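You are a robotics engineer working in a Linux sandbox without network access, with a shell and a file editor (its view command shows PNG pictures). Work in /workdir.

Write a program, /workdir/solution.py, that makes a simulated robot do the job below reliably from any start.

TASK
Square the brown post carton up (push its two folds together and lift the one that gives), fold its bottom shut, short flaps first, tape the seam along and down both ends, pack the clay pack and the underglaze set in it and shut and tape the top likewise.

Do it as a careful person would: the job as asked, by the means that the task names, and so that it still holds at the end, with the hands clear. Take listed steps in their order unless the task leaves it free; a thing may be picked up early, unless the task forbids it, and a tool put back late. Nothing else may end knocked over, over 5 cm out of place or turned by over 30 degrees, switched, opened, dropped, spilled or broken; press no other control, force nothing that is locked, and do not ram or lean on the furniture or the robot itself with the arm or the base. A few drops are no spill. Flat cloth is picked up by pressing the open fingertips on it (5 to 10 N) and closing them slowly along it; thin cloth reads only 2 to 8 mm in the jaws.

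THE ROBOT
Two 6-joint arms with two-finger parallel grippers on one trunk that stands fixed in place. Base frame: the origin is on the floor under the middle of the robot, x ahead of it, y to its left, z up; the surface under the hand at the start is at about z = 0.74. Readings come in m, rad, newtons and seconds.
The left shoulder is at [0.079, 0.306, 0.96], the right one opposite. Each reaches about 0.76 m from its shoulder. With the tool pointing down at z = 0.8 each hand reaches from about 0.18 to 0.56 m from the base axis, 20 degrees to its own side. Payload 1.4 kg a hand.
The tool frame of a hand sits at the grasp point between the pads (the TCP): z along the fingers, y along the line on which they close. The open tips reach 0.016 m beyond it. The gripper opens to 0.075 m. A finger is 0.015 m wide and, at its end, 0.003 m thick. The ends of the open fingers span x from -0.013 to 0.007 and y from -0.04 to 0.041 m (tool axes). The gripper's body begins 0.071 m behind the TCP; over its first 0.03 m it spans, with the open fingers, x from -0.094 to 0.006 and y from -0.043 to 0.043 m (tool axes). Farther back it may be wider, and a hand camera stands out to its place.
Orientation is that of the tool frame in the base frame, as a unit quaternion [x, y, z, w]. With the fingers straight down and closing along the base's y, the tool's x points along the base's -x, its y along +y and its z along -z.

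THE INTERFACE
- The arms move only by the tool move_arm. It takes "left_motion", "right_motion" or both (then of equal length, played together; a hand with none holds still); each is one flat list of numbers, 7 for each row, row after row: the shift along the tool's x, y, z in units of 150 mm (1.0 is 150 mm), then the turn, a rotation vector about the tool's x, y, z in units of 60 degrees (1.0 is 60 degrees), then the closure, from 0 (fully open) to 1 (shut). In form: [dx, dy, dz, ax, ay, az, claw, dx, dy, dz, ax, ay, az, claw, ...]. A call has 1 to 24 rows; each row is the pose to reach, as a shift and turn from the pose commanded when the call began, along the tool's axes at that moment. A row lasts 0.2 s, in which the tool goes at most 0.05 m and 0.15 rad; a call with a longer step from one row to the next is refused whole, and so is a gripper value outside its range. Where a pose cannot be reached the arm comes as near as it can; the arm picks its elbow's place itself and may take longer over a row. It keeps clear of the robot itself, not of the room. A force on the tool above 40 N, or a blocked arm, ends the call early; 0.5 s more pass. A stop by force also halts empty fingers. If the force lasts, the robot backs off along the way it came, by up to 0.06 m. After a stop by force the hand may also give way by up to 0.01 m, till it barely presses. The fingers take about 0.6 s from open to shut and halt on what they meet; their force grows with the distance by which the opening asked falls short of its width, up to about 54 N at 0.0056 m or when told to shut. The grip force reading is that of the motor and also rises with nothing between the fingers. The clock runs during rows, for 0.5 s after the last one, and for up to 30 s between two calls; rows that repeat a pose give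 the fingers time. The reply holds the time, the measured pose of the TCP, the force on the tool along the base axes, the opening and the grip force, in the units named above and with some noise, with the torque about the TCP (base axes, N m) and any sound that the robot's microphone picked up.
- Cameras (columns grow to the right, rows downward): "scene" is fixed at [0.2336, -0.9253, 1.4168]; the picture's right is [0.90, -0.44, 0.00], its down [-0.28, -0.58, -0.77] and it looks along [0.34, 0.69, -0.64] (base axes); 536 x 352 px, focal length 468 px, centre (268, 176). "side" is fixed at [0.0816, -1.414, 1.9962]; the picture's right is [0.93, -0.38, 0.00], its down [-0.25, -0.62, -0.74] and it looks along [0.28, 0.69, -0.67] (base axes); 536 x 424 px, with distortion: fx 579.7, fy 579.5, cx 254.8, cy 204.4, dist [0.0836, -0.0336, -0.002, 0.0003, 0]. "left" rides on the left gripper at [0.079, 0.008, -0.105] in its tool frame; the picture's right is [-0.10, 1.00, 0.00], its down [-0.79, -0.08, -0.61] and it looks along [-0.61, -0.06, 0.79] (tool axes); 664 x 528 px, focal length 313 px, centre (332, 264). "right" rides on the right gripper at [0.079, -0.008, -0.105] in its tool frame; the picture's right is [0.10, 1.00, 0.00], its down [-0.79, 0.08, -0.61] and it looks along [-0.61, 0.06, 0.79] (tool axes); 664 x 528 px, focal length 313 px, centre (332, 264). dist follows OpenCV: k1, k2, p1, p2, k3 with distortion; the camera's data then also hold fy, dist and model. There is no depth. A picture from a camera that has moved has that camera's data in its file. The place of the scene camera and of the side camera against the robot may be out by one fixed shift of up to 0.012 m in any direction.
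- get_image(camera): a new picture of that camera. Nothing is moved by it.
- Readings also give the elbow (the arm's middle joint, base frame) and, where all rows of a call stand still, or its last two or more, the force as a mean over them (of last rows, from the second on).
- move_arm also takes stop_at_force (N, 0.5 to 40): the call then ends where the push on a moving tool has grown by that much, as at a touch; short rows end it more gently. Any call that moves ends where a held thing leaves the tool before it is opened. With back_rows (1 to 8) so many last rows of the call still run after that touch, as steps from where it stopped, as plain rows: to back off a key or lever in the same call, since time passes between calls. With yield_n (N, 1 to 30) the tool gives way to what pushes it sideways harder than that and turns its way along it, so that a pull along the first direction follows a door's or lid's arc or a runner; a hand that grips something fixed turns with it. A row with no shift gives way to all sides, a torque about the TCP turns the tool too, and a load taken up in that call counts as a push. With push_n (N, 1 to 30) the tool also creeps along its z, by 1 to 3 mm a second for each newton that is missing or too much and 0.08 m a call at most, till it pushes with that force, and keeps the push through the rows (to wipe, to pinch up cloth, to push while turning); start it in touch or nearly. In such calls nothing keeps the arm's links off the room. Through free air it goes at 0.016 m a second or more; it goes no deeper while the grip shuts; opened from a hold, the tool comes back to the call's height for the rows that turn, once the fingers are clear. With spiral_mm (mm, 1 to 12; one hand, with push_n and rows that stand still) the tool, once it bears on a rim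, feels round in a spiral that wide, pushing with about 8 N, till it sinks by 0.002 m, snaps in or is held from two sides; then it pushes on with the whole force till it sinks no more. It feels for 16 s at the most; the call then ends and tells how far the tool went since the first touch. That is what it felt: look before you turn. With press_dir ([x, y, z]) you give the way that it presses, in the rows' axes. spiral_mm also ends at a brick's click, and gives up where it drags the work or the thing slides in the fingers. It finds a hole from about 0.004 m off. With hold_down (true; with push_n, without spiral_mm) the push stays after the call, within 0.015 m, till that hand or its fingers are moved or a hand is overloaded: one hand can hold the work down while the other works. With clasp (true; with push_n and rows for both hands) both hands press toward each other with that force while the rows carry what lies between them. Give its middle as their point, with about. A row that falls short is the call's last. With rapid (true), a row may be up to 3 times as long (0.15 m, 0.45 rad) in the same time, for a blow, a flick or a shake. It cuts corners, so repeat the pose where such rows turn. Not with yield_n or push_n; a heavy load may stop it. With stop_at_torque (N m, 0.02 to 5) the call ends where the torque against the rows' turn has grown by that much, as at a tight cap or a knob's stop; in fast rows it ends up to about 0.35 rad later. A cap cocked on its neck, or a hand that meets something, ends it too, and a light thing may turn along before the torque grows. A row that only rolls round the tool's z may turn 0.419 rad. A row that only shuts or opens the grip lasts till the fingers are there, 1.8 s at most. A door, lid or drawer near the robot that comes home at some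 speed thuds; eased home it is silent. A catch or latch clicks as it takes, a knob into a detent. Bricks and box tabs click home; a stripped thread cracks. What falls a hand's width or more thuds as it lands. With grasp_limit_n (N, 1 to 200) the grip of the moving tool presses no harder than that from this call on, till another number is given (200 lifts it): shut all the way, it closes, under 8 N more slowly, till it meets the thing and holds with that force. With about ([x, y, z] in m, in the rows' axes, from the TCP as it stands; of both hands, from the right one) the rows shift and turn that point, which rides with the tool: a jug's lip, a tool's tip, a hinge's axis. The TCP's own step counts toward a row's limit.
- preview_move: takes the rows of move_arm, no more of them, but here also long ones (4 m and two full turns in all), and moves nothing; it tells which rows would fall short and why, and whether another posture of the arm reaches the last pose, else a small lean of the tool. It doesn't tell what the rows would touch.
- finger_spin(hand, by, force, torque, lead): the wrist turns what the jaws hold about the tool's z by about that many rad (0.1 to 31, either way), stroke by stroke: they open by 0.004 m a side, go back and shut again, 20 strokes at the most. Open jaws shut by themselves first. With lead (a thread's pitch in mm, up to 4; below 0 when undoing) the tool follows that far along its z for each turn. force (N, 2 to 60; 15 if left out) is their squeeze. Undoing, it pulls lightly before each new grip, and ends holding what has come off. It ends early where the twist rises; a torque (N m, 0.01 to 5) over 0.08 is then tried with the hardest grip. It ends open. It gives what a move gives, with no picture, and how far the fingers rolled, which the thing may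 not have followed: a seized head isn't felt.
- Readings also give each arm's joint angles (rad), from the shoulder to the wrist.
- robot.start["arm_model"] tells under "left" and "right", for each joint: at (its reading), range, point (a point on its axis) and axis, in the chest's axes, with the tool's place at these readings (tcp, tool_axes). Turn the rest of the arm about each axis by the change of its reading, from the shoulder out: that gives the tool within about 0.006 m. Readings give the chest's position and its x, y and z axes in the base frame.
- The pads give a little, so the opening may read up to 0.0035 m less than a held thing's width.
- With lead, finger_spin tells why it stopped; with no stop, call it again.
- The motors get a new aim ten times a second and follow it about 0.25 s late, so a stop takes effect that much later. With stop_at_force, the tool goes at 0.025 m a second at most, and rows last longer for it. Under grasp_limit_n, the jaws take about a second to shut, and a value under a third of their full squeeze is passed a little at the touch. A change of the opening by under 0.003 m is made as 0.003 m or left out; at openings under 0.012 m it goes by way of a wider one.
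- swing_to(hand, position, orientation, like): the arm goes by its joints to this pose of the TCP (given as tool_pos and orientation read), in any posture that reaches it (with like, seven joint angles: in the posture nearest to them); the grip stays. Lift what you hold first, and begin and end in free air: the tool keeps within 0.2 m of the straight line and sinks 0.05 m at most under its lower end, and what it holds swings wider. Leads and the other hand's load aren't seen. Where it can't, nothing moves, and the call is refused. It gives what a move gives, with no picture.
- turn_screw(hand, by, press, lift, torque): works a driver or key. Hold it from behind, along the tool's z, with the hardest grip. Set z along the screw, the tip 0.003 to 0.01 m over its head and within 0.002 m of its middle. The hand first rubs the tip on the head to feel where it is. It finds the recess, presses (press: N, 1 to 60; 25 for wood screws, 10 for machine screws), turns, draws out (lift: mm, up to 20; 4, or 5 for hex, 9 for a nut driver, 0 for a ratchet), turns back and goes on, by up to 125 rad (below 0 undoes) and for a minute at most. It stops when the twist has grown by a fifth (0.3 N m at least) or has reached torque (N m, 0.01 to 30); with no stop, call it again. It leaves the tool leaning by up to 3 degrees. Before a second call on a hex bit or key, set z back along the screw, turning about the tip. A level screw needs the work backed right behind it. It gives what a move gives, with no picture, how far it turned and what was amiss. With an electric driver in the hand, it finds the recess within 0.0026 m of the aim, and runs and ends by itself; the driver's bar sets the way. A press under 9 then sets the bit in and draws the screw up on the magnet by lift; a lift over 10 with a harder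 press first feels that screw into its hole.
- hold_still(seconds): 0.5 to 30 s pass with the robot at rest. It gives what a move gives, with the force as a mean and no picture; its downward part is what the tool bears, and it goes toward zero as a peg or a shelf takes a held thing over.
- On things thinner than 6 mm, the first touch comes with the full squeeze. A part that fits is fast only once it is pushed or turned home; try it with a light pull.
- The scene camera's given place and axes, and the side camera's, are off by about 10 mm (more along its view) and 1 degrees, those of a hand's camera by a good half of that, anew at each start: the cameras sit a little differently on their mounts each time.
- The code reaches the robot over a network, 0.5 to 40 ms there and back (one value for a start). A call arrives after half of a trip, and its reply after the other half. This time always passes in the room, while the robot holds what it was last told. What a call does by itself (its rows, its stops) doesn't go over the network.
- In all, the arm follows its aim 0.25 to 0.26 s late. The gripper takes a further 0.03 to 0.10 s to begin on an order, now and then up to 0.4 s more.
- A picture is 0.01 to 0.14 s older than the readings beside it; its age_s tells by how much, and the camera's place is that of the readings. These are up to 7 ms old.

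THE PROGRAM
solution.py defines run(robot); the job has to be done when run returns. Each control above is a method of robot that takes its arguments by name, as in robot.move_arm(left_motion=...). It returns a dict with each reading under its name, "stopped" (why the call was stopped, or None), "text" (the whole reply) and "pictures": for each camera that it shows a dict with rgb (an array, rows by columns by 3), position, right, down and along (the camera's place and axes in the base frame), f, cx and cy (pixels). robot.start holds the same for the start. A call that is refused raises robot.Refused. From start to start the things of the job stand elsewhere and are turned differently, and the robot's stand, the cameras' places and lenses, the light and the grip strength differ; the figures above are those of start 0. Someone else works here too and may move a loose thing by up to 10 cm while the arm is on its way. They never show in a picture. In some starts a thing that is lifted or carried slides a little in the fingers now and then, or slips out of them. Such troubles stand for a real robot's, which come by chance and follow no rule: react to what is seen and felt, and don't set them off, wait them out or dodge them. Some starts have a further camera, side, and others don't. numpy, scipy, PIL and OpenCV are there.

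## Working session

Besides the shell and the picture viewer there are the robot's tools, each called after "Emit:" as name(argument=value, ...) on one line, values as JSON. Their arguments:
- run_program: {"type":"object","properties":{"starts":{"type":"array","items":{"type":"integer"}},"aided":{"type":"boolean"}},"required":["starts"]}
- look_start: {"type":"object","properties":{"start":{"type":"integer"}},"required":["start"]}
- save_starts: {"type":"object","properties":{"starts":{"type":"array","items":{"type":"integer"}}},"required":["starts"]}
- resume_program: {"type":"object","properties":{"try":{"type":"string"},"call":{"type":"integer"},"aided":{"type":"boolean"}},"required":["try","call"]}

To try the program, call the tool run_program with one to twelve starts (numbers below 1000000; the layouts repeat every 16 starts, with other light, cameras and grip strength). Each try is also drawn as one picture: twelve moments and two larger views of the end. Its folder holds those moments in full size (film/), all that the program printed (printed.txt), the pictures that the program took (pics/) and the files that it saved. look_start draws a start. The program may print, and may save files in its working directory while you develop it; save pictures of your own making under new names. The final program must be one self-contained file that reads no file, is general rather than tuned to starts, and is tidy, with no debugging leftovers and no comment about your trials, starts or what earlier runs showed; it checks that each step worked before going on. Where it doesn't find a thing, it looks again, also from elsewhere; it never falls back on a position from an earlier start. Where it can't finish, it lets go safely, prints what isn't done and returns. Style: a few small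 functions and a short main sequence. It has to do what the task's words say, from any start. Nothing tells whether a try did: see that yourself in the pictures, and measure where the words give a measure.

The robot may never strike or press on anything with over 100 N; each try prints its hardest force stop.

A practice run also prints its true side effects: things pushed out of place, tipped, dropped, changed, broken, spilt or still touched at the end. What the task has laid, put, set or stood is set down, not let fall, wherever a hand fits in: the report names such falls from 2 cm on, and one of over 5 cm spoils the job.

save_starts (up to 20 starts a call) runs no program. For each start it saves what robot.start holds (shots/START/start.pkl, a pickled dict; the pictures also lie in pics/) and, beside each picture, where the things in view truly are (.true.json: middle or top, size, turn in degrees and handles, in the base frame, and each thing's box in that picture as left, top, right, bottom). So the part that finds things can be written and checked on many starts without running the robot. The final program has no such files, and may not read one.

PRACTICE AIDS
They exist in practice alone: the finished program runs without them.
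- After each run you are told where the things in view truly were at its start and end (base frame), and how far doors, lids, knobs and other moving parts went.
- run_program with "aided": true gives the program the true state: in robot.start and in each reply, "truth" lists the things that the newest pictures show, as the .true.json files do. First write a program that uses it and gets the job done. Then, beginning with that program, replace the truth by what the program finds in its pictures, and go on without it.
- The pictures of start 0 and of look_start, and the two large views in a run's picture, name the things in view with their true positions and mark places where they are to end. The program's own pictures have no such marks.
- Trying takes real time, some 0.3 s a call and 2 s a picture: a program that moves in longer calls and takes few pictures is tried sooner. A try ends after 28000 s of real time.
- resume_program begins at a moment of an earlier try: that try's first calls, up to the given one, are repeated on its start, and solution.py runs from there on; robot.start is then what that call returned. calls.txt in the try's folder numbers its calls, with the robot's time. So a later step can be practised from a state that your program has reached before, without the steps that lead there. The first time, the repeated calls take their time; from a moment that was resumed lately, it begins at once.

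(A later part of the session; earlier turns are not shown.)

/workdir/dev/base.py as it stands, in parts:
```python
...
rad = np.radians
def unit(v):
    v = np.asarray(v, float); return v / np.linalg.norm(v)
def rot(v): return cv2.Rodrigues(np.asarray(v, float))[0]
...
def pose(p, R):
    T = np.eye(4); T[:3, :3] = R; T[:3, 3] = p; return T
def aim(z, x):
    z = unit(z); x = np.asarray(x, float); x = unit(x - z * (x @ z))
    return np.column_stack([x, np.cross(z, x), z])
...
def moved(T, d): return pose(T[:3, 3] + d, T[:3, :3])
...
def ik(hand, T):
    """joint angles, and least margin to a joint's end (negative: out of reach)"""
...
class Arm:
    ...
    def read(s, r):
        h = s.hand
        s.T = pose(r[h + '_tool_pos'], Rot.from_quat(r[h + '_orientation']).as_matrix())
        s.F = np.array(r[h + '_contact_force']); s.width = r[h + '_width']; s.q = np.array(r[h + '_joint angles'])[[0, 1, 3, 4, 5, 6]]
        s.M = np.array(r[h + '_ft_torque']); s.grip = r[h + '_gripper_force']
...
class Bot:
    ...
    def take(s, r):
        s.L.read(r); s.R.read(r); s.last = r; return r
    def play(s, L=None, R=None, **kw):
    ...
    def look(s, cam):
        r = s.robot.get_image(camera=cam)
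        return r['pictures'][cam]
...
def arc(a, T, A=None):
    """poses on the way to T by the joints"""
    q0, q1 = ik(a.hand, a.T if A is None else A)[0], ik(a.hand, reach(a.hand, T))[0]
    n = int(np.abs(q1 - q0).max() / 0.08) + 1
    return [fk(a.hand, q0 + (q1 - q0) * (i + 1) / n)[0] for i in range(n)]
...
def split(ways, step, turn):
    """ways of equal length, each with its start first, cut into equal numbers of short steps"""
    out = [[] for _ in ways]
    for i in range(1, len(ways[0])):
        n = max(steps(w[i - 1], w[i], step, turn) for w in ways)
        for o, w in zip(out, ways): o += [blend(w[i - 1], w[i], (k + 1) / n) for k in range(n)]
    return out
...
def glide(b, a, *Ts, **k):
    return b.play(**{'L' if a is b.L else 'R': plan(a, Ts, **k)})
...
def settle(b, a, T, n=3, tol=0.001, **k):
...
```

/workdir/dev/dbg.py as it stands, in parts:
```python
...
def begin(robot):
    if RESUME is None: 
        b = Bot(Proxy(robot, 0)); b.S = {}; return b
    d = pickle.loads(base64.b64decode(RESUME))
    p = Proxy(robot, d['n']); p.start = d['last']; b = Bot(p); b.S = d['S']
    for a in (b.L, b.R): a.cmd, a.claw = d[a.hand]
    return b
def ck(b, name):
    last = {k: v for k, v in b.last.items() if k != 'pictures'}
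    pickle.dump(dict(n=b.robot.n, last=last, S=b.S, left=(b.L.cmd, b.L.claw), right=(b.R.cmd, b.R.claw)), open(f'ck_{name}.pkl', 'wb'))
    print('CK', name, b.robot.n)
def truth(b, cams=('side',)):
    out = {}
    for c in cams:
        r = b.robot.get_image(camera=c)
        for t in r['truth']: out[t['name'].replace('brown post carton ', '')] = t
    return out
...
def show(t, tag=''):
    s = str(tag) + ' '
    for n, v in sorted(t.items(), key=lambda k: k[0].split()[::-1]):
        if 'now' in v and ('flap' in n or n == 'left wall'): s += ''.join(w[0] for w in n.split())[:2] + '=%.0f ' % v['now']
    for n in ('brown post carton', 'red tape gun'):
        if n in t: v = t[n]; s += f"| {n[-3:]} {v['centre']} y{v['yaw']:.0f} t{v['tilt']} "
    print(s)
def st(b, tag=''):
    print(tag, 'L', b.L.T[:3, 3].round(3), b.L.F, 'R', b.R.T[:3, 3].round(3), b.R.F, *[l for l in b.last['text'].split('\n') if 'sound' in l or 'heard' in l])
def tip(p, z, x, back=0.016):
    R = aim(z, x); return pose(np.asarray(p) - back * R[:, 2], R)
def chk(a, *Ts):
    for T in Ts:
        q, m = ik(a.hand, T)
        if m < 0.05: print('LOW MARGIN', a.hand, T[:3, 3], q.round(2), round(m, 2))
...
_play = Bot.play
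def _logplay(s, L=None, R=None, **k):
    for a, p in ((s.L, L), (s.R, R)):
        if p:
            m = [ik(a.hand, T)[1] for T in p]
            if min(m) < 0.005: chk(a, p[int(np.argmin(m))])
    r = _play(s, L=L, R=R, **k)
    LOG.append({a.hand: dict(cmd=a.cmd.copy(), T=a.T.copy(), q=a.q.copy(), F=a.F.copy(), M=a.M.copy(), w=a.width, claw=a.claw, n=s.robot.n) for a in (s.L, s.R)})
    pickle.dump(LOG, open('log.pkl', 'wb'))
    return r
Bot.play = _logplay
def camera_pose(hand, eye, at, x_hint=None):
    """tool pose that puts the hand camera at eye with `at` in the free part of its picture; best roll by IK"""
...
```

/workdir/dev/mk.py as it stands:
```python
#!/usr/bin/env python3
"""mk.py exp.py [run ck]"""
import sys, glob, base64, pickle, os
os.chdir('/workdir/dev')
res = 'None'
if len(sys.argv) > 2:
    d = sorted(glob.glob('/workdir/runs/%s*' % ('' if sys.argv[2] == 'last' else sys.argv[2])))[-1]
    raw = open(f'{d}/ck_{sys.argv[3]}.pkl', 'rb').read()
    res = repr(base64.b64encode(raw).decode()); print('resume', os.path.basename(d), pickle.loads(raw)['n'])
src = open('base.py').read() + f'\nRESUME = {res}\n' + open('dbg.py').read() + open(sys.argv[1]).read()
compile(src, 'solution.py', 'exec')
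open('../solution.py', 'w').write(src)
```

```bash
cd /workdir/dev; cat > t2.py <<'E'
def pinch(p, u, phi, gam=0.0):
    v = np.cross(Z, u); d = np.cos(phi) * v - np.sin(phi) * Z
    return pose(p, aim(np.cos(gam) * d - np.sin(gam) * u, u))
def run(robot):
    b = begin(robot); R, L = b.R, b.L
    u = unit([0.017, -1, 0]); v = np.cross(Z, u); p = np.array([0.41, -0.004, 0.897])
    R.claw = 0.0
    G = pinch(p, u, rad(8))
    glide(b, L, moved(L.T, 0.1 * Z - 0.03 * X), moved(L.T, 0.13 * Z + 0.35 * Y))
    glide(b, R, moved(R.T, 0.06 * Z - 0.1 * X), pinch(p - 0.07 * v - 0.2 * Y + 0.02 * Z, u, rad(30)), moved(G, -0.06 * v)); b.look('right')
    settle(b, R, G); b.look('right')
    R.claw = 1.0; b.play(R=[R.cmd] * 5); st(b, 'pinch'); print(R.width); show(truth(b, ['scene']))
    R.load = (0.11, np.array([0, 0, 0.1]))
    p1 = np.array([0.39, -0.05, 1.0])
    for s in (0.25, 0.5, 0.75, 1):
        glide(b, R, pinch(p + (p1 - p) * np.array([s, s, np.sin(s * np.pi / 2)]), u, rad(8 + 76 * s)), step=0.015, turn=0.07); st(b, s); show(truth(b, ['scene']))
    glide(b, R, pinch(p1 + [0.02, 0, -0.01], u, rad(90)), pinch(p1 + [0.03, 0, -0.025], u, rad(92)), step=0.005, turn=0.07); st(b); show(truth(b, ['scene']))
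    R.load = None
    ck(b, 'held')
    R.claw = 0.5; b.play(R=[R.cmd] * 5); glide(b, R, moved(R.T, 0.06 * Z), moved(R.T, 0.08 * Z - 0.2 * Y - 0.1 * X))
    t = truth(b, ['scene', 'side']); show(t)
    for k in t.values(): print(k['name'], k.get('centre'))
    ck(b, 'up')
E
python3 mk.py t2.py 013 d
```

```text
resume 013_start4 84
```

Emit:
resume_program(try="013_start4", call=84, aided=true)

```text
start 4: the program ran to its end; ended at 186 s after 23 calls; force stops 0; side effects: none; picture: runs/018_start4/film.png
truly, at the start (base frame, m): brown post carton middle [0.503, -0.067, 0.742], turned -91.0 degrees; clay pack middle [0.441, 0.291, 0.757], turned -136.0 degrees; brown post carton inside top [0.459, -0.066, 0.818], turned -91.0 degrees; underglaze set middle [0.432, 0.163, 0.758], turned 16.0 degrees; red tape gun middle [0.511, -0.511, 0.769], turned 27.0 degrees; brown post carton left bottom flap middle [0.419, -0.03, 0.748], turned to 0.0 degrees (shut 90.0, open 0.0); brown post carton front bottom flap middle [0.415, -0.065, 0.742], turned to 0.0 degrees (shut 90.0, open 0.0); brown post carton left wall middle [0.504, -0.032, 0.748], turned to 2.0 degrees (shut 90.0, open 0.0); brown post carton right bottom flap middle [0.414, -0.25, 0.744], turned to -0.0 degrees (shut 90.0, open 0.0); brown post carton back bottom flap middle [0.411, -0.215, 0.751], turned to 0.0 degrees (shut 90.0, open 0.0); brown post carton right wall middle [0.499, -0.252, 0.744], turned to 2.0 degrees (shut 90.0, open 0.0); brown post carton left top flap middle [0.589, -0.034, 0.748], turned to 0.0 degrees (shut 90.0, open 0.0); brown post carton back wall middle [0.5, -0.217, 0.751], turned to 178.0 degrees (shut 90.0, open 0.0); brown post carton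 front top flap middle [0.592, -0.069, 0.742], turned to 0.0 degrees (shut 90.0, open 0.0); cloths class drawer middle [0.434, -0.892, 1.005], slid to 0.0 (shut 0.0, open 0.176); kidneys class drawer middle [0.434, -0.892, 0.897], slid to 0.0 (shut 0.0, open 0.176)
truly, at the end (base frame, m): brown post carton middle [0.283, -0.009, 0.862], turned -87.0 degrees; clay pack middle [0.441, 0.291, 0.757], turned -136.0 degrees; brown post carton inside top [0.359, -0.005, 0.909], turned -87.0 degrees; underglaze set middle [0.432, 0.164, 0.758], turned 16.0 degrees; brown post carton right bottom flap middle [0.363, -0.134, 0.949], turned to -0.0 degrees (shut 90.0, open 0.0); brown post carton left bottom flap middle [0.35, 0.088, 0.949], turned to 1.2 degrees (shut 90.0, open 0.0); brown post carton left wall middle [0.353, 0.089, 0.864], turned to 76.3 degrees (shut 90.0, open 0.0); brown post carton right wall middle [0.365, -0.134, 0.865], turned to 76.3 degrees (shut 90.0, open 0.0); brown post carton left top flap middle [0.355, 0.089, 0.779], turned to 0.1 degrees (shut 90.0, open 0.0); brown post carton back bottom flap middle [0.431, -0.036, 0.955], turned to 0.8 degrees (shut 90.0, open 0.0); brown post carton front bottom flap middle [0.281, -0.009, 0.951], turned to 0.1 degrees (shut 90.0, open 0.0); brown post carton right top flap middle [0.368, -0.134, 0.78], turned to 0.2 degrees (shut 90.0, open 0.0); brown post carton back wall middle [0.435, -0.036, 0.867], turned to 103.7 degrees (shut 90.0, open 0.0); brown post carton front top flap middle [0.287, -0.009, 0.773], turned to 1.4 degrees (shut 90.0, open 0.0); brown post carton back top flap middle [0.437, -0.036, 0.778], turned to 0.1 degrees (shut 90.0, open 0.0); red tape gun middle [0.511, -0.511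, 0.769], turned 27.0 degrees
truly, parts that move: brown post carton left bottom flap turns from 90 (shut) to 0 (open) degrees: 0 at the start, 0 to 1.3 on the way, 1.2 at the end; brown post carton front bottom flap turns from 90 (shut) to 0 (open) degrees: 0 at the start, 0 to 0.1 on the way, 0.1 at the end; brown post carton left wall turns from 90 (shut) to 0 (open) degrees: 2 at the start, 2 to 92.5 on the way, 76.3 at the end; brown post carton right bottom flap turns from 90 (shut) to 0 (open) degrees: -0 at the start, -0 to -0 on the way, -0 at the end; brown post carton back bottom flap turns from 90 (shut) to 0 (open) degrees: 0 at the start, -13.7 to 0.8 on the way, 0.8 at the end; brown post carton right wall turns from 90 (shut) to 0 (open) degrees: 2 at the start, 2 to 92.5 on the way, 76.3 at the end; brown post carton left top flap turns from 90 (shut) to 0 (open) degrees: 0 at the start, 0 to 0.1 on the way, 0.1 at the end; brown post carton back wall turns from 90 (shut) to 0 (open) degrees: 178 at the start, 87.5 to 178 on the way, 103.7 at the end
pinch L [0.292 0.267 0.942] [ 0.1 -0.2  0.5] R [ 0.412 -0.002  0.905] [-0.2 -0.6  2.8]
0.0027
 bb=-5 fb=0 lb=1 rb=-0 bt=0 ft=1 lt=-0 rt=-0 lw=92 | ton [0.518, -0.007, 0.743] y-89 t1 
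0.25 L [0.292 0.267 0.942] [ 0.9 -1.9  0.5] R [ 0.411 -0.014  0.952] [-0.1  3.  -0.3]
 bb=-11 fb=0 lb=1 rb=-0 bt=0 ft=4 lt=-0 rt=-0 lw=88 | ton [0.477, -0.009, 0.765] y-89 t13 
0.5 L [0.292 0.267 0.942] [ 0.3 -0.8  0.2] R [ 0.413 -0.025  0.99 ] [-1.  -1.7  1.4]
 bb=-14 fb=0 lb=1 rb=-0 bt=0 ft=6 lt=-0 rt=-0 lw=85 | ton [0.428, -0.011, 0.793] y-89 t28 
0.75 L [0.292 0.267 0.941] [ 0.3 -1.1  0.2] R [ 0.413 -0.036  1.014] [-2.3 -3.1  0.9]
 bb=-13 fb=0 lb=1 rb=-0 bt=0 ft=7 lt=-0 rt=-0 lw=78 | ton [0.367, -0.006, 0.826] y-89 t46 
1 L [0.292 0.267 0.941] [-0.4 -0.6  0.6] R [ 0.391 -0.05   1.002] [-0.9 -1.  -1.7]
 bb=-3 fb=0 lb=1 rb=-0 bt=0 ft=1 lt=-0 rt=-0 lw=77 | ton [0.255, -0.019, 0.873] y-87 t81 
 L [0.292 0.267 0.941] [ 0.7 -1.1  1.2] R [ 0.425 -0.05   0.98 ] [-4.8 -3.4 -1.5]
 bb=1 fb=0 lb=1 rb=-0 bt=0 ft=1 lt=-0 rt=0 lw=76 | ton [0.281, -0.016, 0.869] y-87 t86 
CK held 103
 bb=1 fb=0 lb=1 rb=-0 bt=0 ft=1 lt=0 rt=0 lw=76 | ton [0.283, -0.009, 0.862] y-87 t88 | gun [0.511, -0.511, 0.769] y27 t0 
brown post carton [0.283, -0.009, 0.862]
clay pack [0.441, 0.291, 0.757]
brown post carton inside None
underglaze set [0.432, 0.164, 0.758]
brown post carton right bottom flap [0.363, -0.134, 0.949]
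brown post carton left bottom flap [0.35, 0.088, 0.949]
brown post carton left wall [0.353, 0.089, 0.864]
brown post carton right wall [0.365, -0.134, 0.865]
brown post carton left top flap [0.355, 0.089, 0.779]
brown post carton back bottom flap [0.431, -0.036, 0.955]
brown post carton front bottom flap [0.281, -0.009, 0.951]
brown post carton right top flap [0.368, -0.134, 0.78]
brown post carton back wall [0.435, -0.036, 0.867]
brown post carton front top flap [0.287, -0.009, 0.773]
brown post carton back top flap [0.437, -0.036, 0.778]
red tape gun [0.511, -0.511, 0.769]
CK up 107
```

```bash
cd /workdir; python3 dev/mon.py last scene@1: 4 1.4 160,20,460,260
```

```text
/workdir/runs/018_start4 7 (672, 1680, 3)
```

View /workdir/v/a.png

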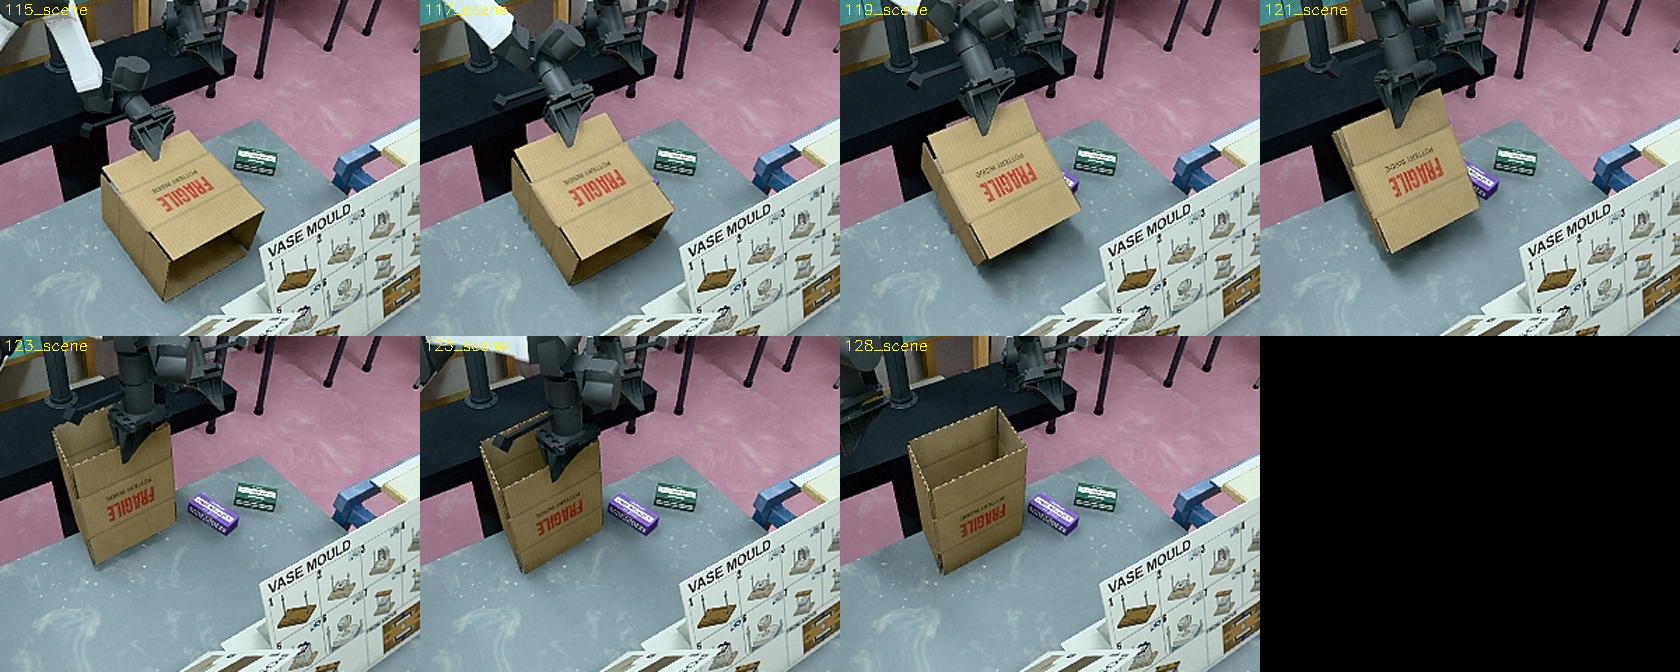

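```bash
cd /workdir/dev; cat > s4.py <<'E'
exec(open('base.py').read())
def grip(alpha,rev,gx=-0.085):
    z=np.array([np.sin(alpha),0,-np.cos(alpha)]); y=Y*(-1 if rev else 1)
    return pose([gx,-0.017,0],np.column_stack([np.cross(y,z),y,z]))
guns=[(0.53,-0.615,9),(0.557,-0.564,15),(0.461,-0.655,31),(0.554,-0.581,10),(0.511,-0.511,27),(0.508,-0.452,18),(0.508,-0.523,10),(0.498,-0.466,10),(0.511,-0.646,28),(0.496,-0.396,7),(0.553,-0.535,3)]
for x,y,yaw in guns:
    s=''
    for al in (-15,0,15,30,45):
        ok=[d for d in range(-10,120,2) if ik('right',pose([x,y,0.769],rot(Z*rad(yaw+d)))@grip(rad(al),1))[1]>0.08]
        s+=' a%d:%s'%(al,(ok[0],ok[-1]) if ok else None)
    ok=[d for d in range(-10,120,2) if ik('right',pose([x,y,0.769],rot(Z*rad(yaw+d)))@grip(rad(15),0))[1]>0.08]
    print(x,y,yaw,s,'nat',ok[0],ok[-1])
E
python3 s4.py
```

```text
0.53 -0.615 9  a-15:None a0:(12, 14) a15:(8, 20) a30:(8, 22) a45:(8, 20) nat -10 10
0.557 -0.564 15  a-15:None a0:(12, 16) a15:(8, 20) a30:(6, 22) a45:(8, 22) nat -10 12
0.461 -0.655 31  a-15:(-10, -10) a0:(-10, -2) a15:(-10, -2) a30:(-10, -2) a45:(-10, -4) nat -10 -4
0.554 -0.581 10  a-15:None a0:(16, 16) a15:(12, 22) a30:(10, 24) a45:(10, 24) nat -10 12
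0.511 -0.511 27  a-15:(6, 44) a0:(0, 34) a15:(-2, 30) a30:(-6, 26) a45:(-6, 22) nat -10 36
0.508 -0.452 18  a-15:(22, 86) a0:(16, 62) a15:(12, 52) a30:(8, 48) a45:(8, 42) nat -10 66
0.508 -0.523 10  a-15:(22, 56) a0:(16, 50) a15:(12, 44) a30:(10, 42) a45:(10, 38) nat -10 52
0.498 -0.466 10  a-15:(28, 100) a0:(22, 70) a15:(18, 60) a30:(14, 54) a45:(14, 50) nat -10 72Traceback (most recent call last):
  File "/workdir/dev/s4.py", line 12, in <module>
    print(x,y,yaw,s,'nat',ok[0],ok[-1])
                          ~~^^^
IndexError: list index out of range
```

```bash
cd /workdir/dev; cat > gun.py <<'E'
ROLLER = np.array([0.1415, -0.0505, 0])
inv = np.linalg.inv
def grip(alpha=rad(20), gx=-0.07):
    z = np.array([np.sin(alpha), 0, -np.cos(alpha)])
    return pose([gx, -0.017, -0.005], np.column_stack([np.cross(-Y, z), -Y, z]))
GRIP = grip()
def gun(p, s, lean):
    gx = -np.cos(lean) * Z - np.sin(lean) * s; gz = np.cross(Z, s); R = np.column_stack([gx, np.cross(gz, gx), gz])
    return pose(p - R @ ROLLER, R) @ GRIP
AT = (inv(GRIP) @ [*ROLLER, 1])[:3]
LOAD = (0.42, (inv(GRIP) @ [0.01, 0, 0, 1])[:3])
def roller(a): return (a.T @ [*AT, 1])[:3]
def take_gun(b, c, yaw):
    R = b.R; R.claw = 0.0
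    for d in range(0, 40, 2):
        H = pose(c, rot(Z * yaw)) @ GRIP; G = pose(H[:3, 3], rot(Z * rad(d)) @ H[:3, :3])
        if ik('right', G)[1] > 0.1: break
    print('misaligned', d)
    glide(b, R, *arc(R, moved(G, 0.1 * Z))); settle(b, R, moved(G, 0.04 * Z)); b.look('right'); settle(b, R, G); b.look('right')
    R.claw = 1.0; b.play(R=[R.cmd] * 5); print('width', R.width, R.grip); st(b)
    R.load = LOAD
    glide(b, R, moved(G, 0.08 * Z), step=0.02); st(b, 'lifted'); print(R.M)
E
cat > g2.py <<'E'
def run(robot):
    b = begin(robot); R, L = b.R, b.L
    take_gun(b, np.array([0.511, -0.511, 0.769]), rad(27)); show(truth(b, ['scene']))
    s = unit([-0.3, 1, 0]); p = np.array([0.53, -0.28, 0.82])
    T = gun(p, s, rad(30)); chk(R, T)
    way = arc(R, moved(T, 0.05 * Z)); way = [moved(P, 0.1 * np.sin(np.pi * (i + 1) / len(way)) * Z) for i, P in enumerate(way)]
    glide(b, R, *way, T); settle(b, R, T); st(b); print(roller(R), R.M); t = truth(b, ['scene']); print(t['red tape gun'], (R.T @ inv(GRIP))[:3, 3])
    C = camera_pose('left', [0.36, -0.0, 0.88], [0.5, -0.22, 0.76]); glide(b, L, *arc(L, C)); b.look('left')
    ck(b, 'over')
    for z in np.arange(0.79, 0.72, -0.01):
        glide(b, R, gun(np.r_[p[:2], z], s, rad(30))); print('%.3f' % z, roller(R), R.F, b.last['text'].split('\n')[-1][:100])
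        if roller(R)[2] - z > 0.008: break
    b.look('left'); z = roller(R)[2]; b.S['z'] = z
    for d in (0.0, 0.03, 0.06, 0.1, 0.14):
        glide(b, R, gun(np.r_[p[:2], z] + d * s, s, rad(30)), F=-6 * Z, at=AT, step=0.01); print(d, roller(R), R.F, R.M); b.look('left'); show(truth(b, ['scene']))
    print(b.last['text'])
    ck(b, 'laid')
E
cat gun.py g2.py > x.py; python3 mk.py x.py
```

```text
(no output)
```

Emit:
run_program(starts=[4], aided=true)

```text
start 4: the program ran to its end; ended at 45 s after 45 calls; force stops 0; side effects: post gun is still touched; picture: runs/019_start4/film.png
truly, at the start (base frame, m): brown post carton middle [0.503, -0.067, 0.742], turned -91.0 degrees; clay pack middle [0.441, 0.291, 0.757], turned -136.0 degrees; brown post carton inside top [0.459, -0.066, 0.818], turned -91.0 degrees; underglaze set middle [0.432, 0.163, 0.758], turned 16.0 degrees; red tape gun middle [0.511, -0.511, 0.769], turned 27.0 degrees; brown post carton left bottom flap middle [0.419, -0.03, 0.748], turned to 0.0 degrees (shut 90.0, open 0.0); brown post carton front bottom flap middle [0.415, -0.065, 0.742], turned to 0.0 degrees (shut 90.0, open 0.0); brown post carton left wall middle [0.504, -0.032, 0.748], turned to 2.0 degrees (shut 90.0, open 0.0); brown post carton right bottom flap middle [0.414, -0.25, 0.744], turned to -0.0 degrees (shut 90.0, open 0.0); brown post carton back bottom flap middle [0.411, -0.215, 0.751], turned to 0.0 degrees (shut 90.0, open 0.0); brown post carton right wall middle [0.499, -0.252, 0.744], turned to 2.0 degrees (shut 90.0, open 0.0); brown post carton left top flap middle [0.589, -0.034, 0.748], turned to 0.0 degrees (shut 90.0, open 0.0); brown post carton back wall middle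 [0.5, -0.217, 0.751], turned to 178.0 degrees (shut 90.0, open 0.0); brown post carton front top flap middle [0.592, -0.069, 0.742], turned to 0.0 degrees (shut 90.0, open 0.0); cloths class drawer middle [0.434, -0.892, 1.005], slid to 0.0 (shut 0.0, open 0.176); kidneys class drawer middle [0.434, -0.892, 0.897], slid to 0.0 (shut 0.0, open 0.176)
truly, at the end (base frame, m): brown post carton middle [0.503, -0.067, 0.746], turned -91.0 degrees; clay pack middle [0.441, 0.291, 0.757], turned -136.0 degrees; brown post carton inside top [0.459, -0.069, 0.822], turned -91.0 degrees; underglaze set middle [0.432, 0.163, 0.758], turned 16.0 degrees; red tape gun middle [0.504, -0.233, 0.907], turned -80.0 degrees; brown post carton front bottom flap middle [0.415, -0.065, 0.746], turned to -0.0 degrees (shut 90.0, open 0.0); brown post carton left bottom flap middle [0.419, -0.03, 0.753], turned to 0.0 degrees (shut 90.0, open 0.0); brown post carton left wall middle [0.504, -0.032, 0.753], turned to 2.0 degrees (shut 90.0, open 0.0); brown post carton back bottom flap middle [0.411, -0.215, 0.749], turned to 0.0 degrees (shut 90.0, open 0.0); brown post carton back wall middle [0.5, -0.217, 0.749], turned to 178.0 degrees (shut 90.0, open 0.0); brown post carton right bottom flap middle [0.414, -0.25, 0.742], turned to -0.0 degrees (shut 90.0, open 0.0); brown post carton right wall middle [0.499, -0.252, 0.742], turned to 2.0 degrees (shut 90.0, open 0.0); brown post carton front top flap middle [0.592, -0.069, 0.746], turned to -0.0 degrees (shut 90.0, open 0.0); brown post carton left top flap middle [0.589, -0.034, 0.753], turned to 0.0 degrees (shut 90.0, open 0.0); brown post carton back top flap middle [0.589, -0.219, 0.749], turned to 0.0 degrees (shut 90.0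, open 0.0); carton leaflet middle [0.826, -0.261, 0.873], turned -86.0 degrees
truly, parts that move: brown post carton left bottom flap turns from 90 (shut) to 0 (open) degrees: 0 at the start, 0 to 0 on the way, 0 at the end; brown post carton front bottom flap turns from 90 (shut) to 0 (open) degrees: 0 at the start, 0 to 0 on the way, -0 at the end; brown post carton left wall turns from 90 (shut) to 0 (open) degrees: 2 at the start, 2 to 2 on the way, 2 at the end; brown post carton right bottom flap turns from 90 (shut) to 0 (open) degrees: -0 at the start, -0 to -0 on the way, -0 at the end; brown post carton back bottom flap turns from 90 (shut) to 0 (open) degrees: 0 at the start, 0 to 0 on the way, 0 at the end; brown post carton right wall turns from 90 (shut) to 0 (open) degrees: 2 at the start, 2 to 2 on the way, 2 at the end; brown post carton left top flap turns from 90 (shut) to 0 (open) degrees: 0 at the start, 0 to 0 on the way, 0 at the end; brown post carton back wall turns from 90 (shut) to 0 (open) degrees: 178 at the start, 178 to 178 on the way, 178 at the end
over 24
0.790 [ 0.526  -0.2804  0.7872] [ 0.7 -0.2 -1.8] chest axes: [[1.0, 0.0, -0.0001], [0.0, 1.0, 0.0], [0.0001, 0.0, 1.0]]
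0.780 [ 0.5276 -0.2808  0.7778] [-1.   0.9 -2.4] chest axes: [[1.0, 0.0, -0.0001], [0.0, 1.0, 0.0], [0.0001, 0.0, 1.0]]
0.770 [ 0.5277 -0.2801  0.7678] [-0.1  0.3 -4.8] chest axes: [[1.0, 0.0, -0.0001], [0.0, 1.0, 0.0], [0.0001, 0.0, 1.0]]
0.760 [ 0.5304 -0.279   0.7618] [-0.8 -0.5 -2.2] chest axes: [[1.0, 0.0, -0.0001], [0.0, 1.0, 0.0], [0.0001, 0.0, 1.0]]
0.750 [ 0.5374 -0.2795  0.7605] [ 0.1 -0.1 -0.4] chest axes: [[1.0, 0.0, -0.0001], [0.0, 1.0, 0.0], [0.0001, 0.0, 1.0]]
0.0 [ 0.529  -0.2772  0.759 ] [-0.3 -0.5  0.3] [-0.13 -0.17  0.01]
 bb=0 fb=-0 lb=0 rb=-0 bt=0 ft=0 lt=0 lw=2 | ton [0.503, -0.067, 0.746] y-91 t2 | gun [0.526, -0.253, 0.908] y-70 t90 
0.03 [ 0.5184 -0.2595  0.7589] [-1.8 -1.3  2.2] [-0.3  -0.12 -0.01]
 bb=0 fb=-0 lb=0 rb=-0 bt=0 ft=-0 lt=0 lw=2 | ton [0.503, -0.067, 0.746] y-91 t2 | gun [0.517, -0.235, 0.908] y-72 t89 
0.06 [ 0.5097 -0.2502  0.7589] [-0.3 -3.9  1.3] [-0.3  -0.17  0.06]
 bb=0 fb=-0 lb=0 rb=-0 bt=0 ft=-0 lt=0 lw=2 | ton [0.503, -0.067, 0.746] y-91 t2 | gun [0.51, -0.225, 0.908] y-75 t89 
0.1 [ 0.5058 -0.2525  0.7587] [ 0.2 -4.1  1.3] [-0.08 -0.22  0.23]
 bb=0 fb=-0 lb=0 rb=-0 bt=0 ft=-0 lt=0 lw=2 | ton [0.503, -0.067, 0.746] y-91 t2 | gun [0.507, -0.227, 0.908] y-77 t89 
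0.14 [ 0.5009 -0.2615  0.7583] [ 1.8 -4.8  1.2] [-0.14 -0.06  0.25]
 bb=0 fb=-0 lb=0 rb=-0 bt=0 ft=-0 lt=0 lw=2 | ton [0.503, -0.067, 0.746] y-91 t2 | gun [0.504, -0.233, 0.907] y-80 t89 
time: 44.8
left_tool_pos: [0.4275, -0.1073, 0.8642]
left_orientation: [0.443, 0.805, -0.191, 0.345]
left_contact_force: [-1.0, 3.2, 0.8]
left_ft_torque: [-0.46, -0.23, -0.08]
left_width: 0.075
left_gripper_force: 0.0
left_joint angles: [0.803, 0.648, 0.0, 1.607, 0.087, 1.422, -0.14]
left_elbow: [0.1841, 0.1709, 1.1709]
right_tool_pos: [0.4962, -0.1761, 0.9547]
right_orientation: [-0.228, 0.777, -0.181, 0.559]
right_contact_force: [1.8, -4.8, 1.2]
right_ft_torque: [-0.14, -0.06, 0.25]
right_width: 0.0218
right_gripper_force: 58.6
right_joint angles: [0.483, 0.148, 0.0, 2.321, -0.539, 2.054, -0.426]
right_elbow: [0.1121, -0.273, 1.2209]
right hand out of reach, approached as far as the arm can: row 8 (row 8: the arm would meet the other arm; short by 0.006 m and 0.0 rad)
right joints allow a turn about the tool's z of: [1.92, 0.0]
chest position: [0.0001, -0.0001, 0.96]
chest axes: [[1.0, 0.0, 0.0], [0.0, 1.0, 0.0], [0.0, 0.0, 1.0]]
CK laid 45
```

```bash
cd /workdir; python3 dev/mon.py last left@1:,scene@-1: 4 0.75
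```

```text
/workdir/runs/019_start4 8 (792, 1992, 3)
```

View /workdir/v/a.png

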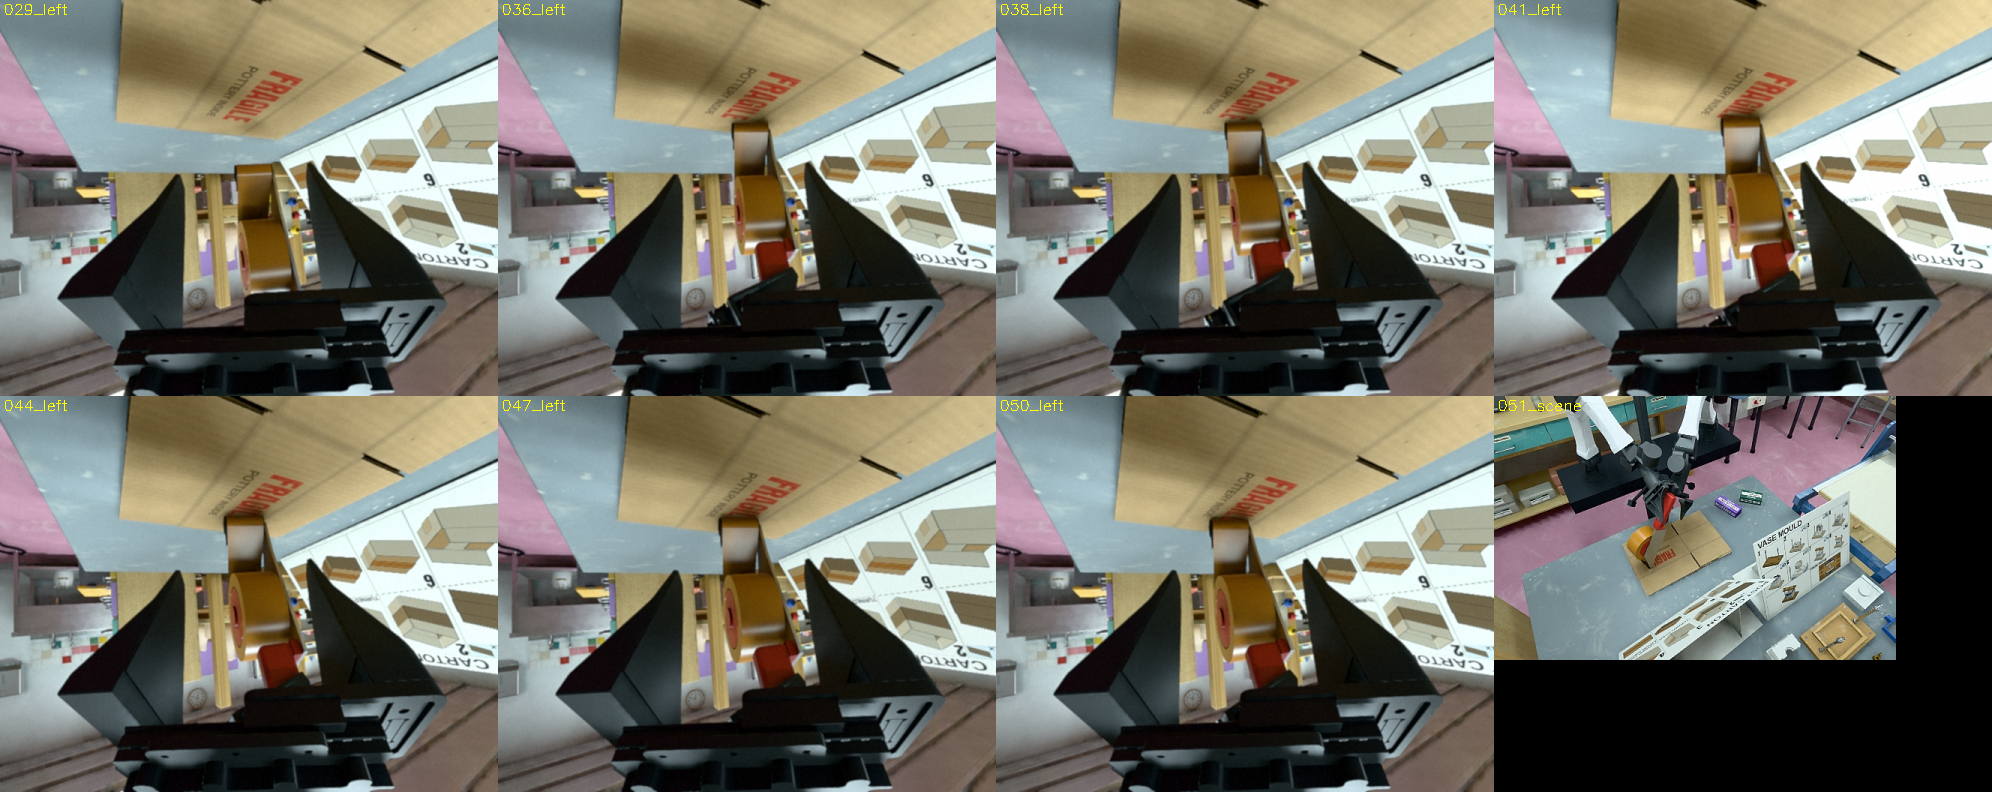

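```bash
cd /workdir/dev; python3 - <<'E'
s=open('dbg.py').read()
s=s.replace("    r = _play(s, L=L, R=R, **k)\n","""    r = _play(s, L=L, R=R, **k)
    for l in r['text'].split('\\n'):
        if not l.startswith(('time', 'left_', 'right_', 'chest', 'left joints', 'right joints')): print('NOTE', s.robot.n, l[:200])
""")
s=s.replace(", *[l for l in b.last['text'].split('\\n') if 'sound' in l or 'heard' in l])",")")
open('dbg.py','w').write(s)
E
cat > g3.py <<'E'
def run(robot):
    b = begin(robot); R, L = b.R, b.L; R.load = LOAD
    s = unit([-0.3, 1, 0]); p = np.array([0.53, -0.28, 0.82])
    C = camera_pose('left', [0.58, 0.24, 0.98], [0.5, -0.2, 0.76]); glide(b, L, *arc(L, C))
    glide(b, R, gun(np.r_[p[:2], 0.765], s, rad(30)), step=0.01); z = 0.759
    for d in (0.0, 0.03, 0.06, 0.1, 0.14):
        glide(b, R, gun(np.r_[p[:2], z] + d * s, s, rad(30)), F=-6 * Z, at=AT, step=0.01); print(d, roller(R), R.F, R.M); show(truth(b, ['scene']))
    b.look('left')
    ck(b, 'laid')
    for h in (0.02, 0.05, 0.1):
        glide(b, R, gun(np.r_[p[:2], z + h] + 0.14 * s, s, rad(30)), step=0.01); print(h, roller(R), R.F, R.M); show(truth(b, ['scene']))
    b.look('left')
E
cat gun.py g3.py > x.py; python3 mk.py x.py 019 over
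```

```text
resume 019_start4 24
```

Emit:
resume_program(try="019_start4", call=24, aided=true)

```text
start 4: the program ran to its end; ended at 52 s after 20 calls; force stops 0; side effects: post gun is still touched; picture: runs/020_start4/film.png
truly, at the start (base frame, m): brown post carton middle [0.503, -0.067, 0.742], turned -91.0 degrees; clay pack middle [0.441, 0.291, 0.757], turned -136.0 degrees; brown post carton inside top [0.459, -0.066, 0.818], turned -91.0 degrees; underglaze set middle [0.432, 0.163, 0.758], turned 16.0 degrees; red tape gun middle [0.511, -0.511, 0.769], turned 27.0 degrees; brown post carton left bottom flap middle [0.419, -0.03, 0.748], turned to 0.0 degrees (shut 90.0, open 0.0); brown post carton front bottom flap middle [0.415, -0.065, 0.742], turned to 0.0 degrees (shut 90.0, open 0.0); brown post carton left wall middle [0.504, -0.032, 0.748], turned to 2.0 degrees (shut 90.0, open 0.0); brown post carton right bottom flap middle [0.414, -0.25, 0.744], turned to -0.0 degrees (shut 90.0, open 0.0); brown post carton back bottom flap middle [0.411, -0.215, 0.751], turned to 0.0 degrees (shut 90.0, open 0.0); brown post carton right wall middle [0.499, -0.252, 0.744], turned to 2.0 degrees (shut 90.0, open 0.0); brown post carton left top flap middle [0.589, -0.034, 0.748], turned to 0.0 degrees (shut 90.0, open 0.0); brown post carton back wall middle [0.5, -0.217, 0.751], turned to 178.0 degrees (shut 90.0, open 0.0); brown post carton front top flap middle [0.592, -0.069, 0.742], turned to 0.0 degrees (shut 90.0, open 0.0); cloths class drawer middle [0.434, -0.892, 1.005], slid to 0.0 (shut 0.0, open 0.176); kidneys class drawer middle [0.434, -0.892, 0.897], slid to 0.0 (shut 0.0, open 0.176)
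truly, at the end (base frame, m): brown post carton middle [0.503, -0.067, 0.742], turned -91.0 degrees; clay pack middle [0.441, 0.291, 0.757], turned -136.0 degrees; brown post carton inside top [0.459, -0.066, 0.818], turned -91.0 degrees; underglaze set middle [0.432, 0.163, 0.758], turned 16.0 degrees; red tape gun middle [0.487, -0.121, 1.002], turned -71.0 degrees; brown post carton left wall middle [0.504, -0.032, 0.748], turned to 2.0 degrees (shut 90.0, open 0.0); brown post carton left top flap middle [0.589, -0.034, 0.748], turned to 0.0 degrees (shut 90.0, open 0.0); brown post carton left bottom flap middle [0.419, -0.03, 0.748], turned to 0.0 degrees (shut 90.0, open 0.0); brown post carton front top flap middle [0.592, -0.069, 0.742], turned to 0.0 degrees (shut 90.0, open 0.0); brown post carton front bottom flap middle [0.415, -0.065, 0.742], turned to 0.0 degrees (shut 90.0, open 0.0); mould leaflet middle [0.811, 0.185, 0.873], turned 90.0 degrees; brown post carton back wall middle [0.5, -0.217, 0.751], turned to 178.0 degrees (shut 90.0, open 0.0); brown post carton back bottom flap middle [0.411, -0.215, 0.751], turned to 0.0 degrees (shut 90.0, open 0.0); brown post carton back top flap middle [0.589, -0.219, 0.751], turned to 0.0 degrees (shut 90.0, open 0.0); brown post carton right wall middle [0.499, -0.252, 0.744], turned to 2.0 degrees (shut 90.0, open 0.0); brown post carton right bottom flap middle [0.414, -0.25, 0.744], turned to 0.0 degrees (shut 90.0, open 0.0)
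truly, parts that move: brown post carton left bottom flap turns from 90 (shut) to 0 (open) degrees: 0 at the start, 0 to 0 on the way, 0 at the end; brown post carton front bottom flap turns from 90 (shut) to 0 (open) degrees: 0 at the start, 0 to 0 on the way, 0 at the end; brown post carton left wall turns from 90 (shut) to 0 (open) degrees: 2 at the start, 2 to 2 on the way, 2 at the end; brown post carton right bottom flap turns from 90 (shut) to 0 (open) degrees: -0 at the start, -0 to -0 on the way, 0 at the end; brown post carton back bottom flap turns from 90 (shut) to 0 (open) degrees: 0 at the start, 0 to 0 on the way, 0 at the end; brown post carton right wall turns from 90 (shut) to 0 (open) degrees: 2 at the start, 2 to 2 on the way, 2 at the end; brown post carton left top flap turns from 90 (shut) to 0 (open) degrees: 0 at the start, 0 to 0 on the way, 0 at the end; brown post carton back wall turns from 90 (shut) to 0 (open) degrees: 178 at the start, 178 to 178 on the way, 178 at the end
0.0 [ 0.5286 -0.2796  0.7579] [-1.4  0.   2.6] [-0.15 -0.12 -0.01]
 bb=0 fb=-0 lb=0 rb=-0 bt=0 ft=0 lt=0 lw=2 | gun [0.525, -0.255, 0.908] y-70 t90 
0.03 [ 0.5202 -0.2608  0.7583] [-1.6 -1.7  1.6] [-0.3  -0.2   0.01]
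 bb=0 fb=-0 lb=0 rb=-0 bt=0 ft=0 lt=0 lw=2 | gun [0.518, -0.236, 0.908] y-72 t90 
0.06 [ 0.5105 -0.2328  0.7594] [-1.8 -1.4  2. ] [-0.35 -0.15 -0.03]
 bb=0 fb=-0 lb=0 rb=-0 bt=0 ft=-0 lt=0 lw=2 | gun [0.509, -0.207, 0.909] y-73 t89 
0.1 [ 0.5004 -0.1974  0.7605] [-1.1 -2.4  1.9] [-0.4  -0.17 -0.03]
 bb=0 fb=-0 lb=0 rb=0 bt=0 ft=-0 lt=0 lw=2 | gun [0.499, -0.171, 0.909] y-73 t89 
0.14 [ 0.49   -0.1555  0.7613] [-0.1 -1.6  2.9] [-0.31 -0.13  0.07]
 bb=0 fb=0 lb=0 rb=0 bt=0 ft=0 lt=0 lw=2 | gun [0.489, -0.13, 0.91] y-72 t90 
CK laid 37
0.02 [ 0.4887 -0.1462  0.7784] [ 0.8  0.2 -5.2] [0.27 0.   0.  ]
 bb=0 fb=0 lb=0 rb=0 bt=0 ft=0 lt=0 lw=2 | ton [0.503, -0.067, 0.742] y-91 t0 | gun [0.487, -0.122, 0.925] y-71 t89 
0.05 [ 0.4896 -0.1468  0.8065] [ 0.  -0.8 -5.6] [0.32 0.06 0.03]
 bb=0 fb=0 lb=0 rb=0 bt=0 ft=0 lt=0 lw=2 | ton [0.503, -0.067, 0.742] y-91 t0 | gun [0.487, -0.121, 0.953] y-71 t89 
0.1 [ 0.4893 -0.1461  0.8558] [ 2.6  0.6 -6. ] [0.29 0.04 0.  ]
 bb=0 fb=0 lb=0 rb=0 bt=0 ft=0 lt=0 lw=2 | ton [0.503, -0.067, 0.742] y-91 t0 | gun [0.487, -0.121, 1.002] y-71 t89
```

```bash
cd /workdir; python3 dev/mon.py last scene@-8: 4 2.5 130,90,320,260
```

```text
/workdir/runs/020_start4 8 (850, 1900, 3)
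```

View /workdir/v/a.png

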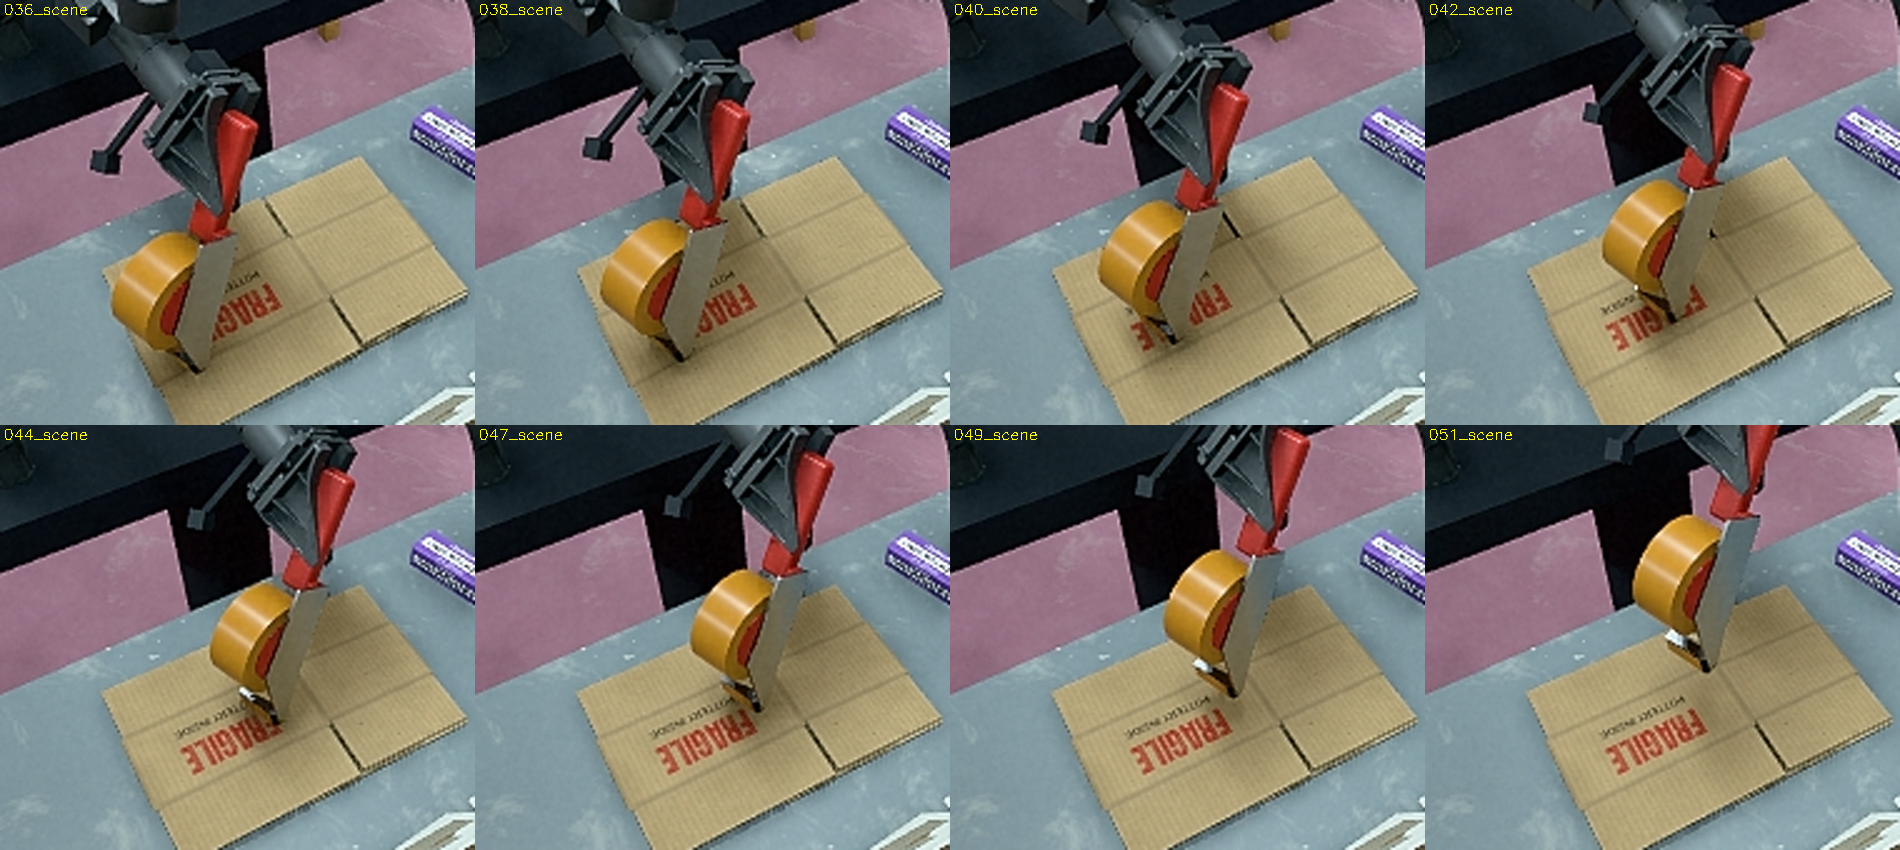

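```bash
cd /workdir/dev; cat > g4.py <<'E'
def run(robot):
    b = begin(robot); R, L = b.R, b.L; R.load = LOAD
    s = unit([-0.3, 1, 0]); p = np.array([0.53, -0.28, 0.76])
    C = camera_pose('left', [0.58, 0.24, 0.98], [0.5, -0.2, 0.76]); glide(b, L, *arc(L, C))
    for lean, f, d in ((30, 18, 0.07), (0, 12, 0.07), (-20, 12, 0.07), (-38, 12, 0.07), (60, 12, 0.07), (85, 12, 0.05), (30, 12, -0.07)):
        q = p + (0.08 * s if d < 0 else 0)
        glide(b, R, gun(q + 0.03 * Z, s, rad(lean)), gun(q + 0.004 * Z, s, rad(lean)), step=0.02)
        glide(b, R, gun(q, s, rad(lean)), F=-f * Z, at=AT); b.take(b.robot.hold_still(seconds=1)); F0 = R.F
        glide(b, R, gun(q + d * s, s, rad(lean)), F=-f * Z, at=AT, step=0.01); print(lean, f, roller(R), F0, R.F, R.M)
        glide(b, R, gun(q + d * s + 0.04 * Z, s, rad(lean)), step=0.01); print('   up', R.F); show(truth(b, ['scene']))
E
cat gun.py g4.py > x.py; python3 mk.py x.py 019 over
```

```text
resume 019_start4 24
```

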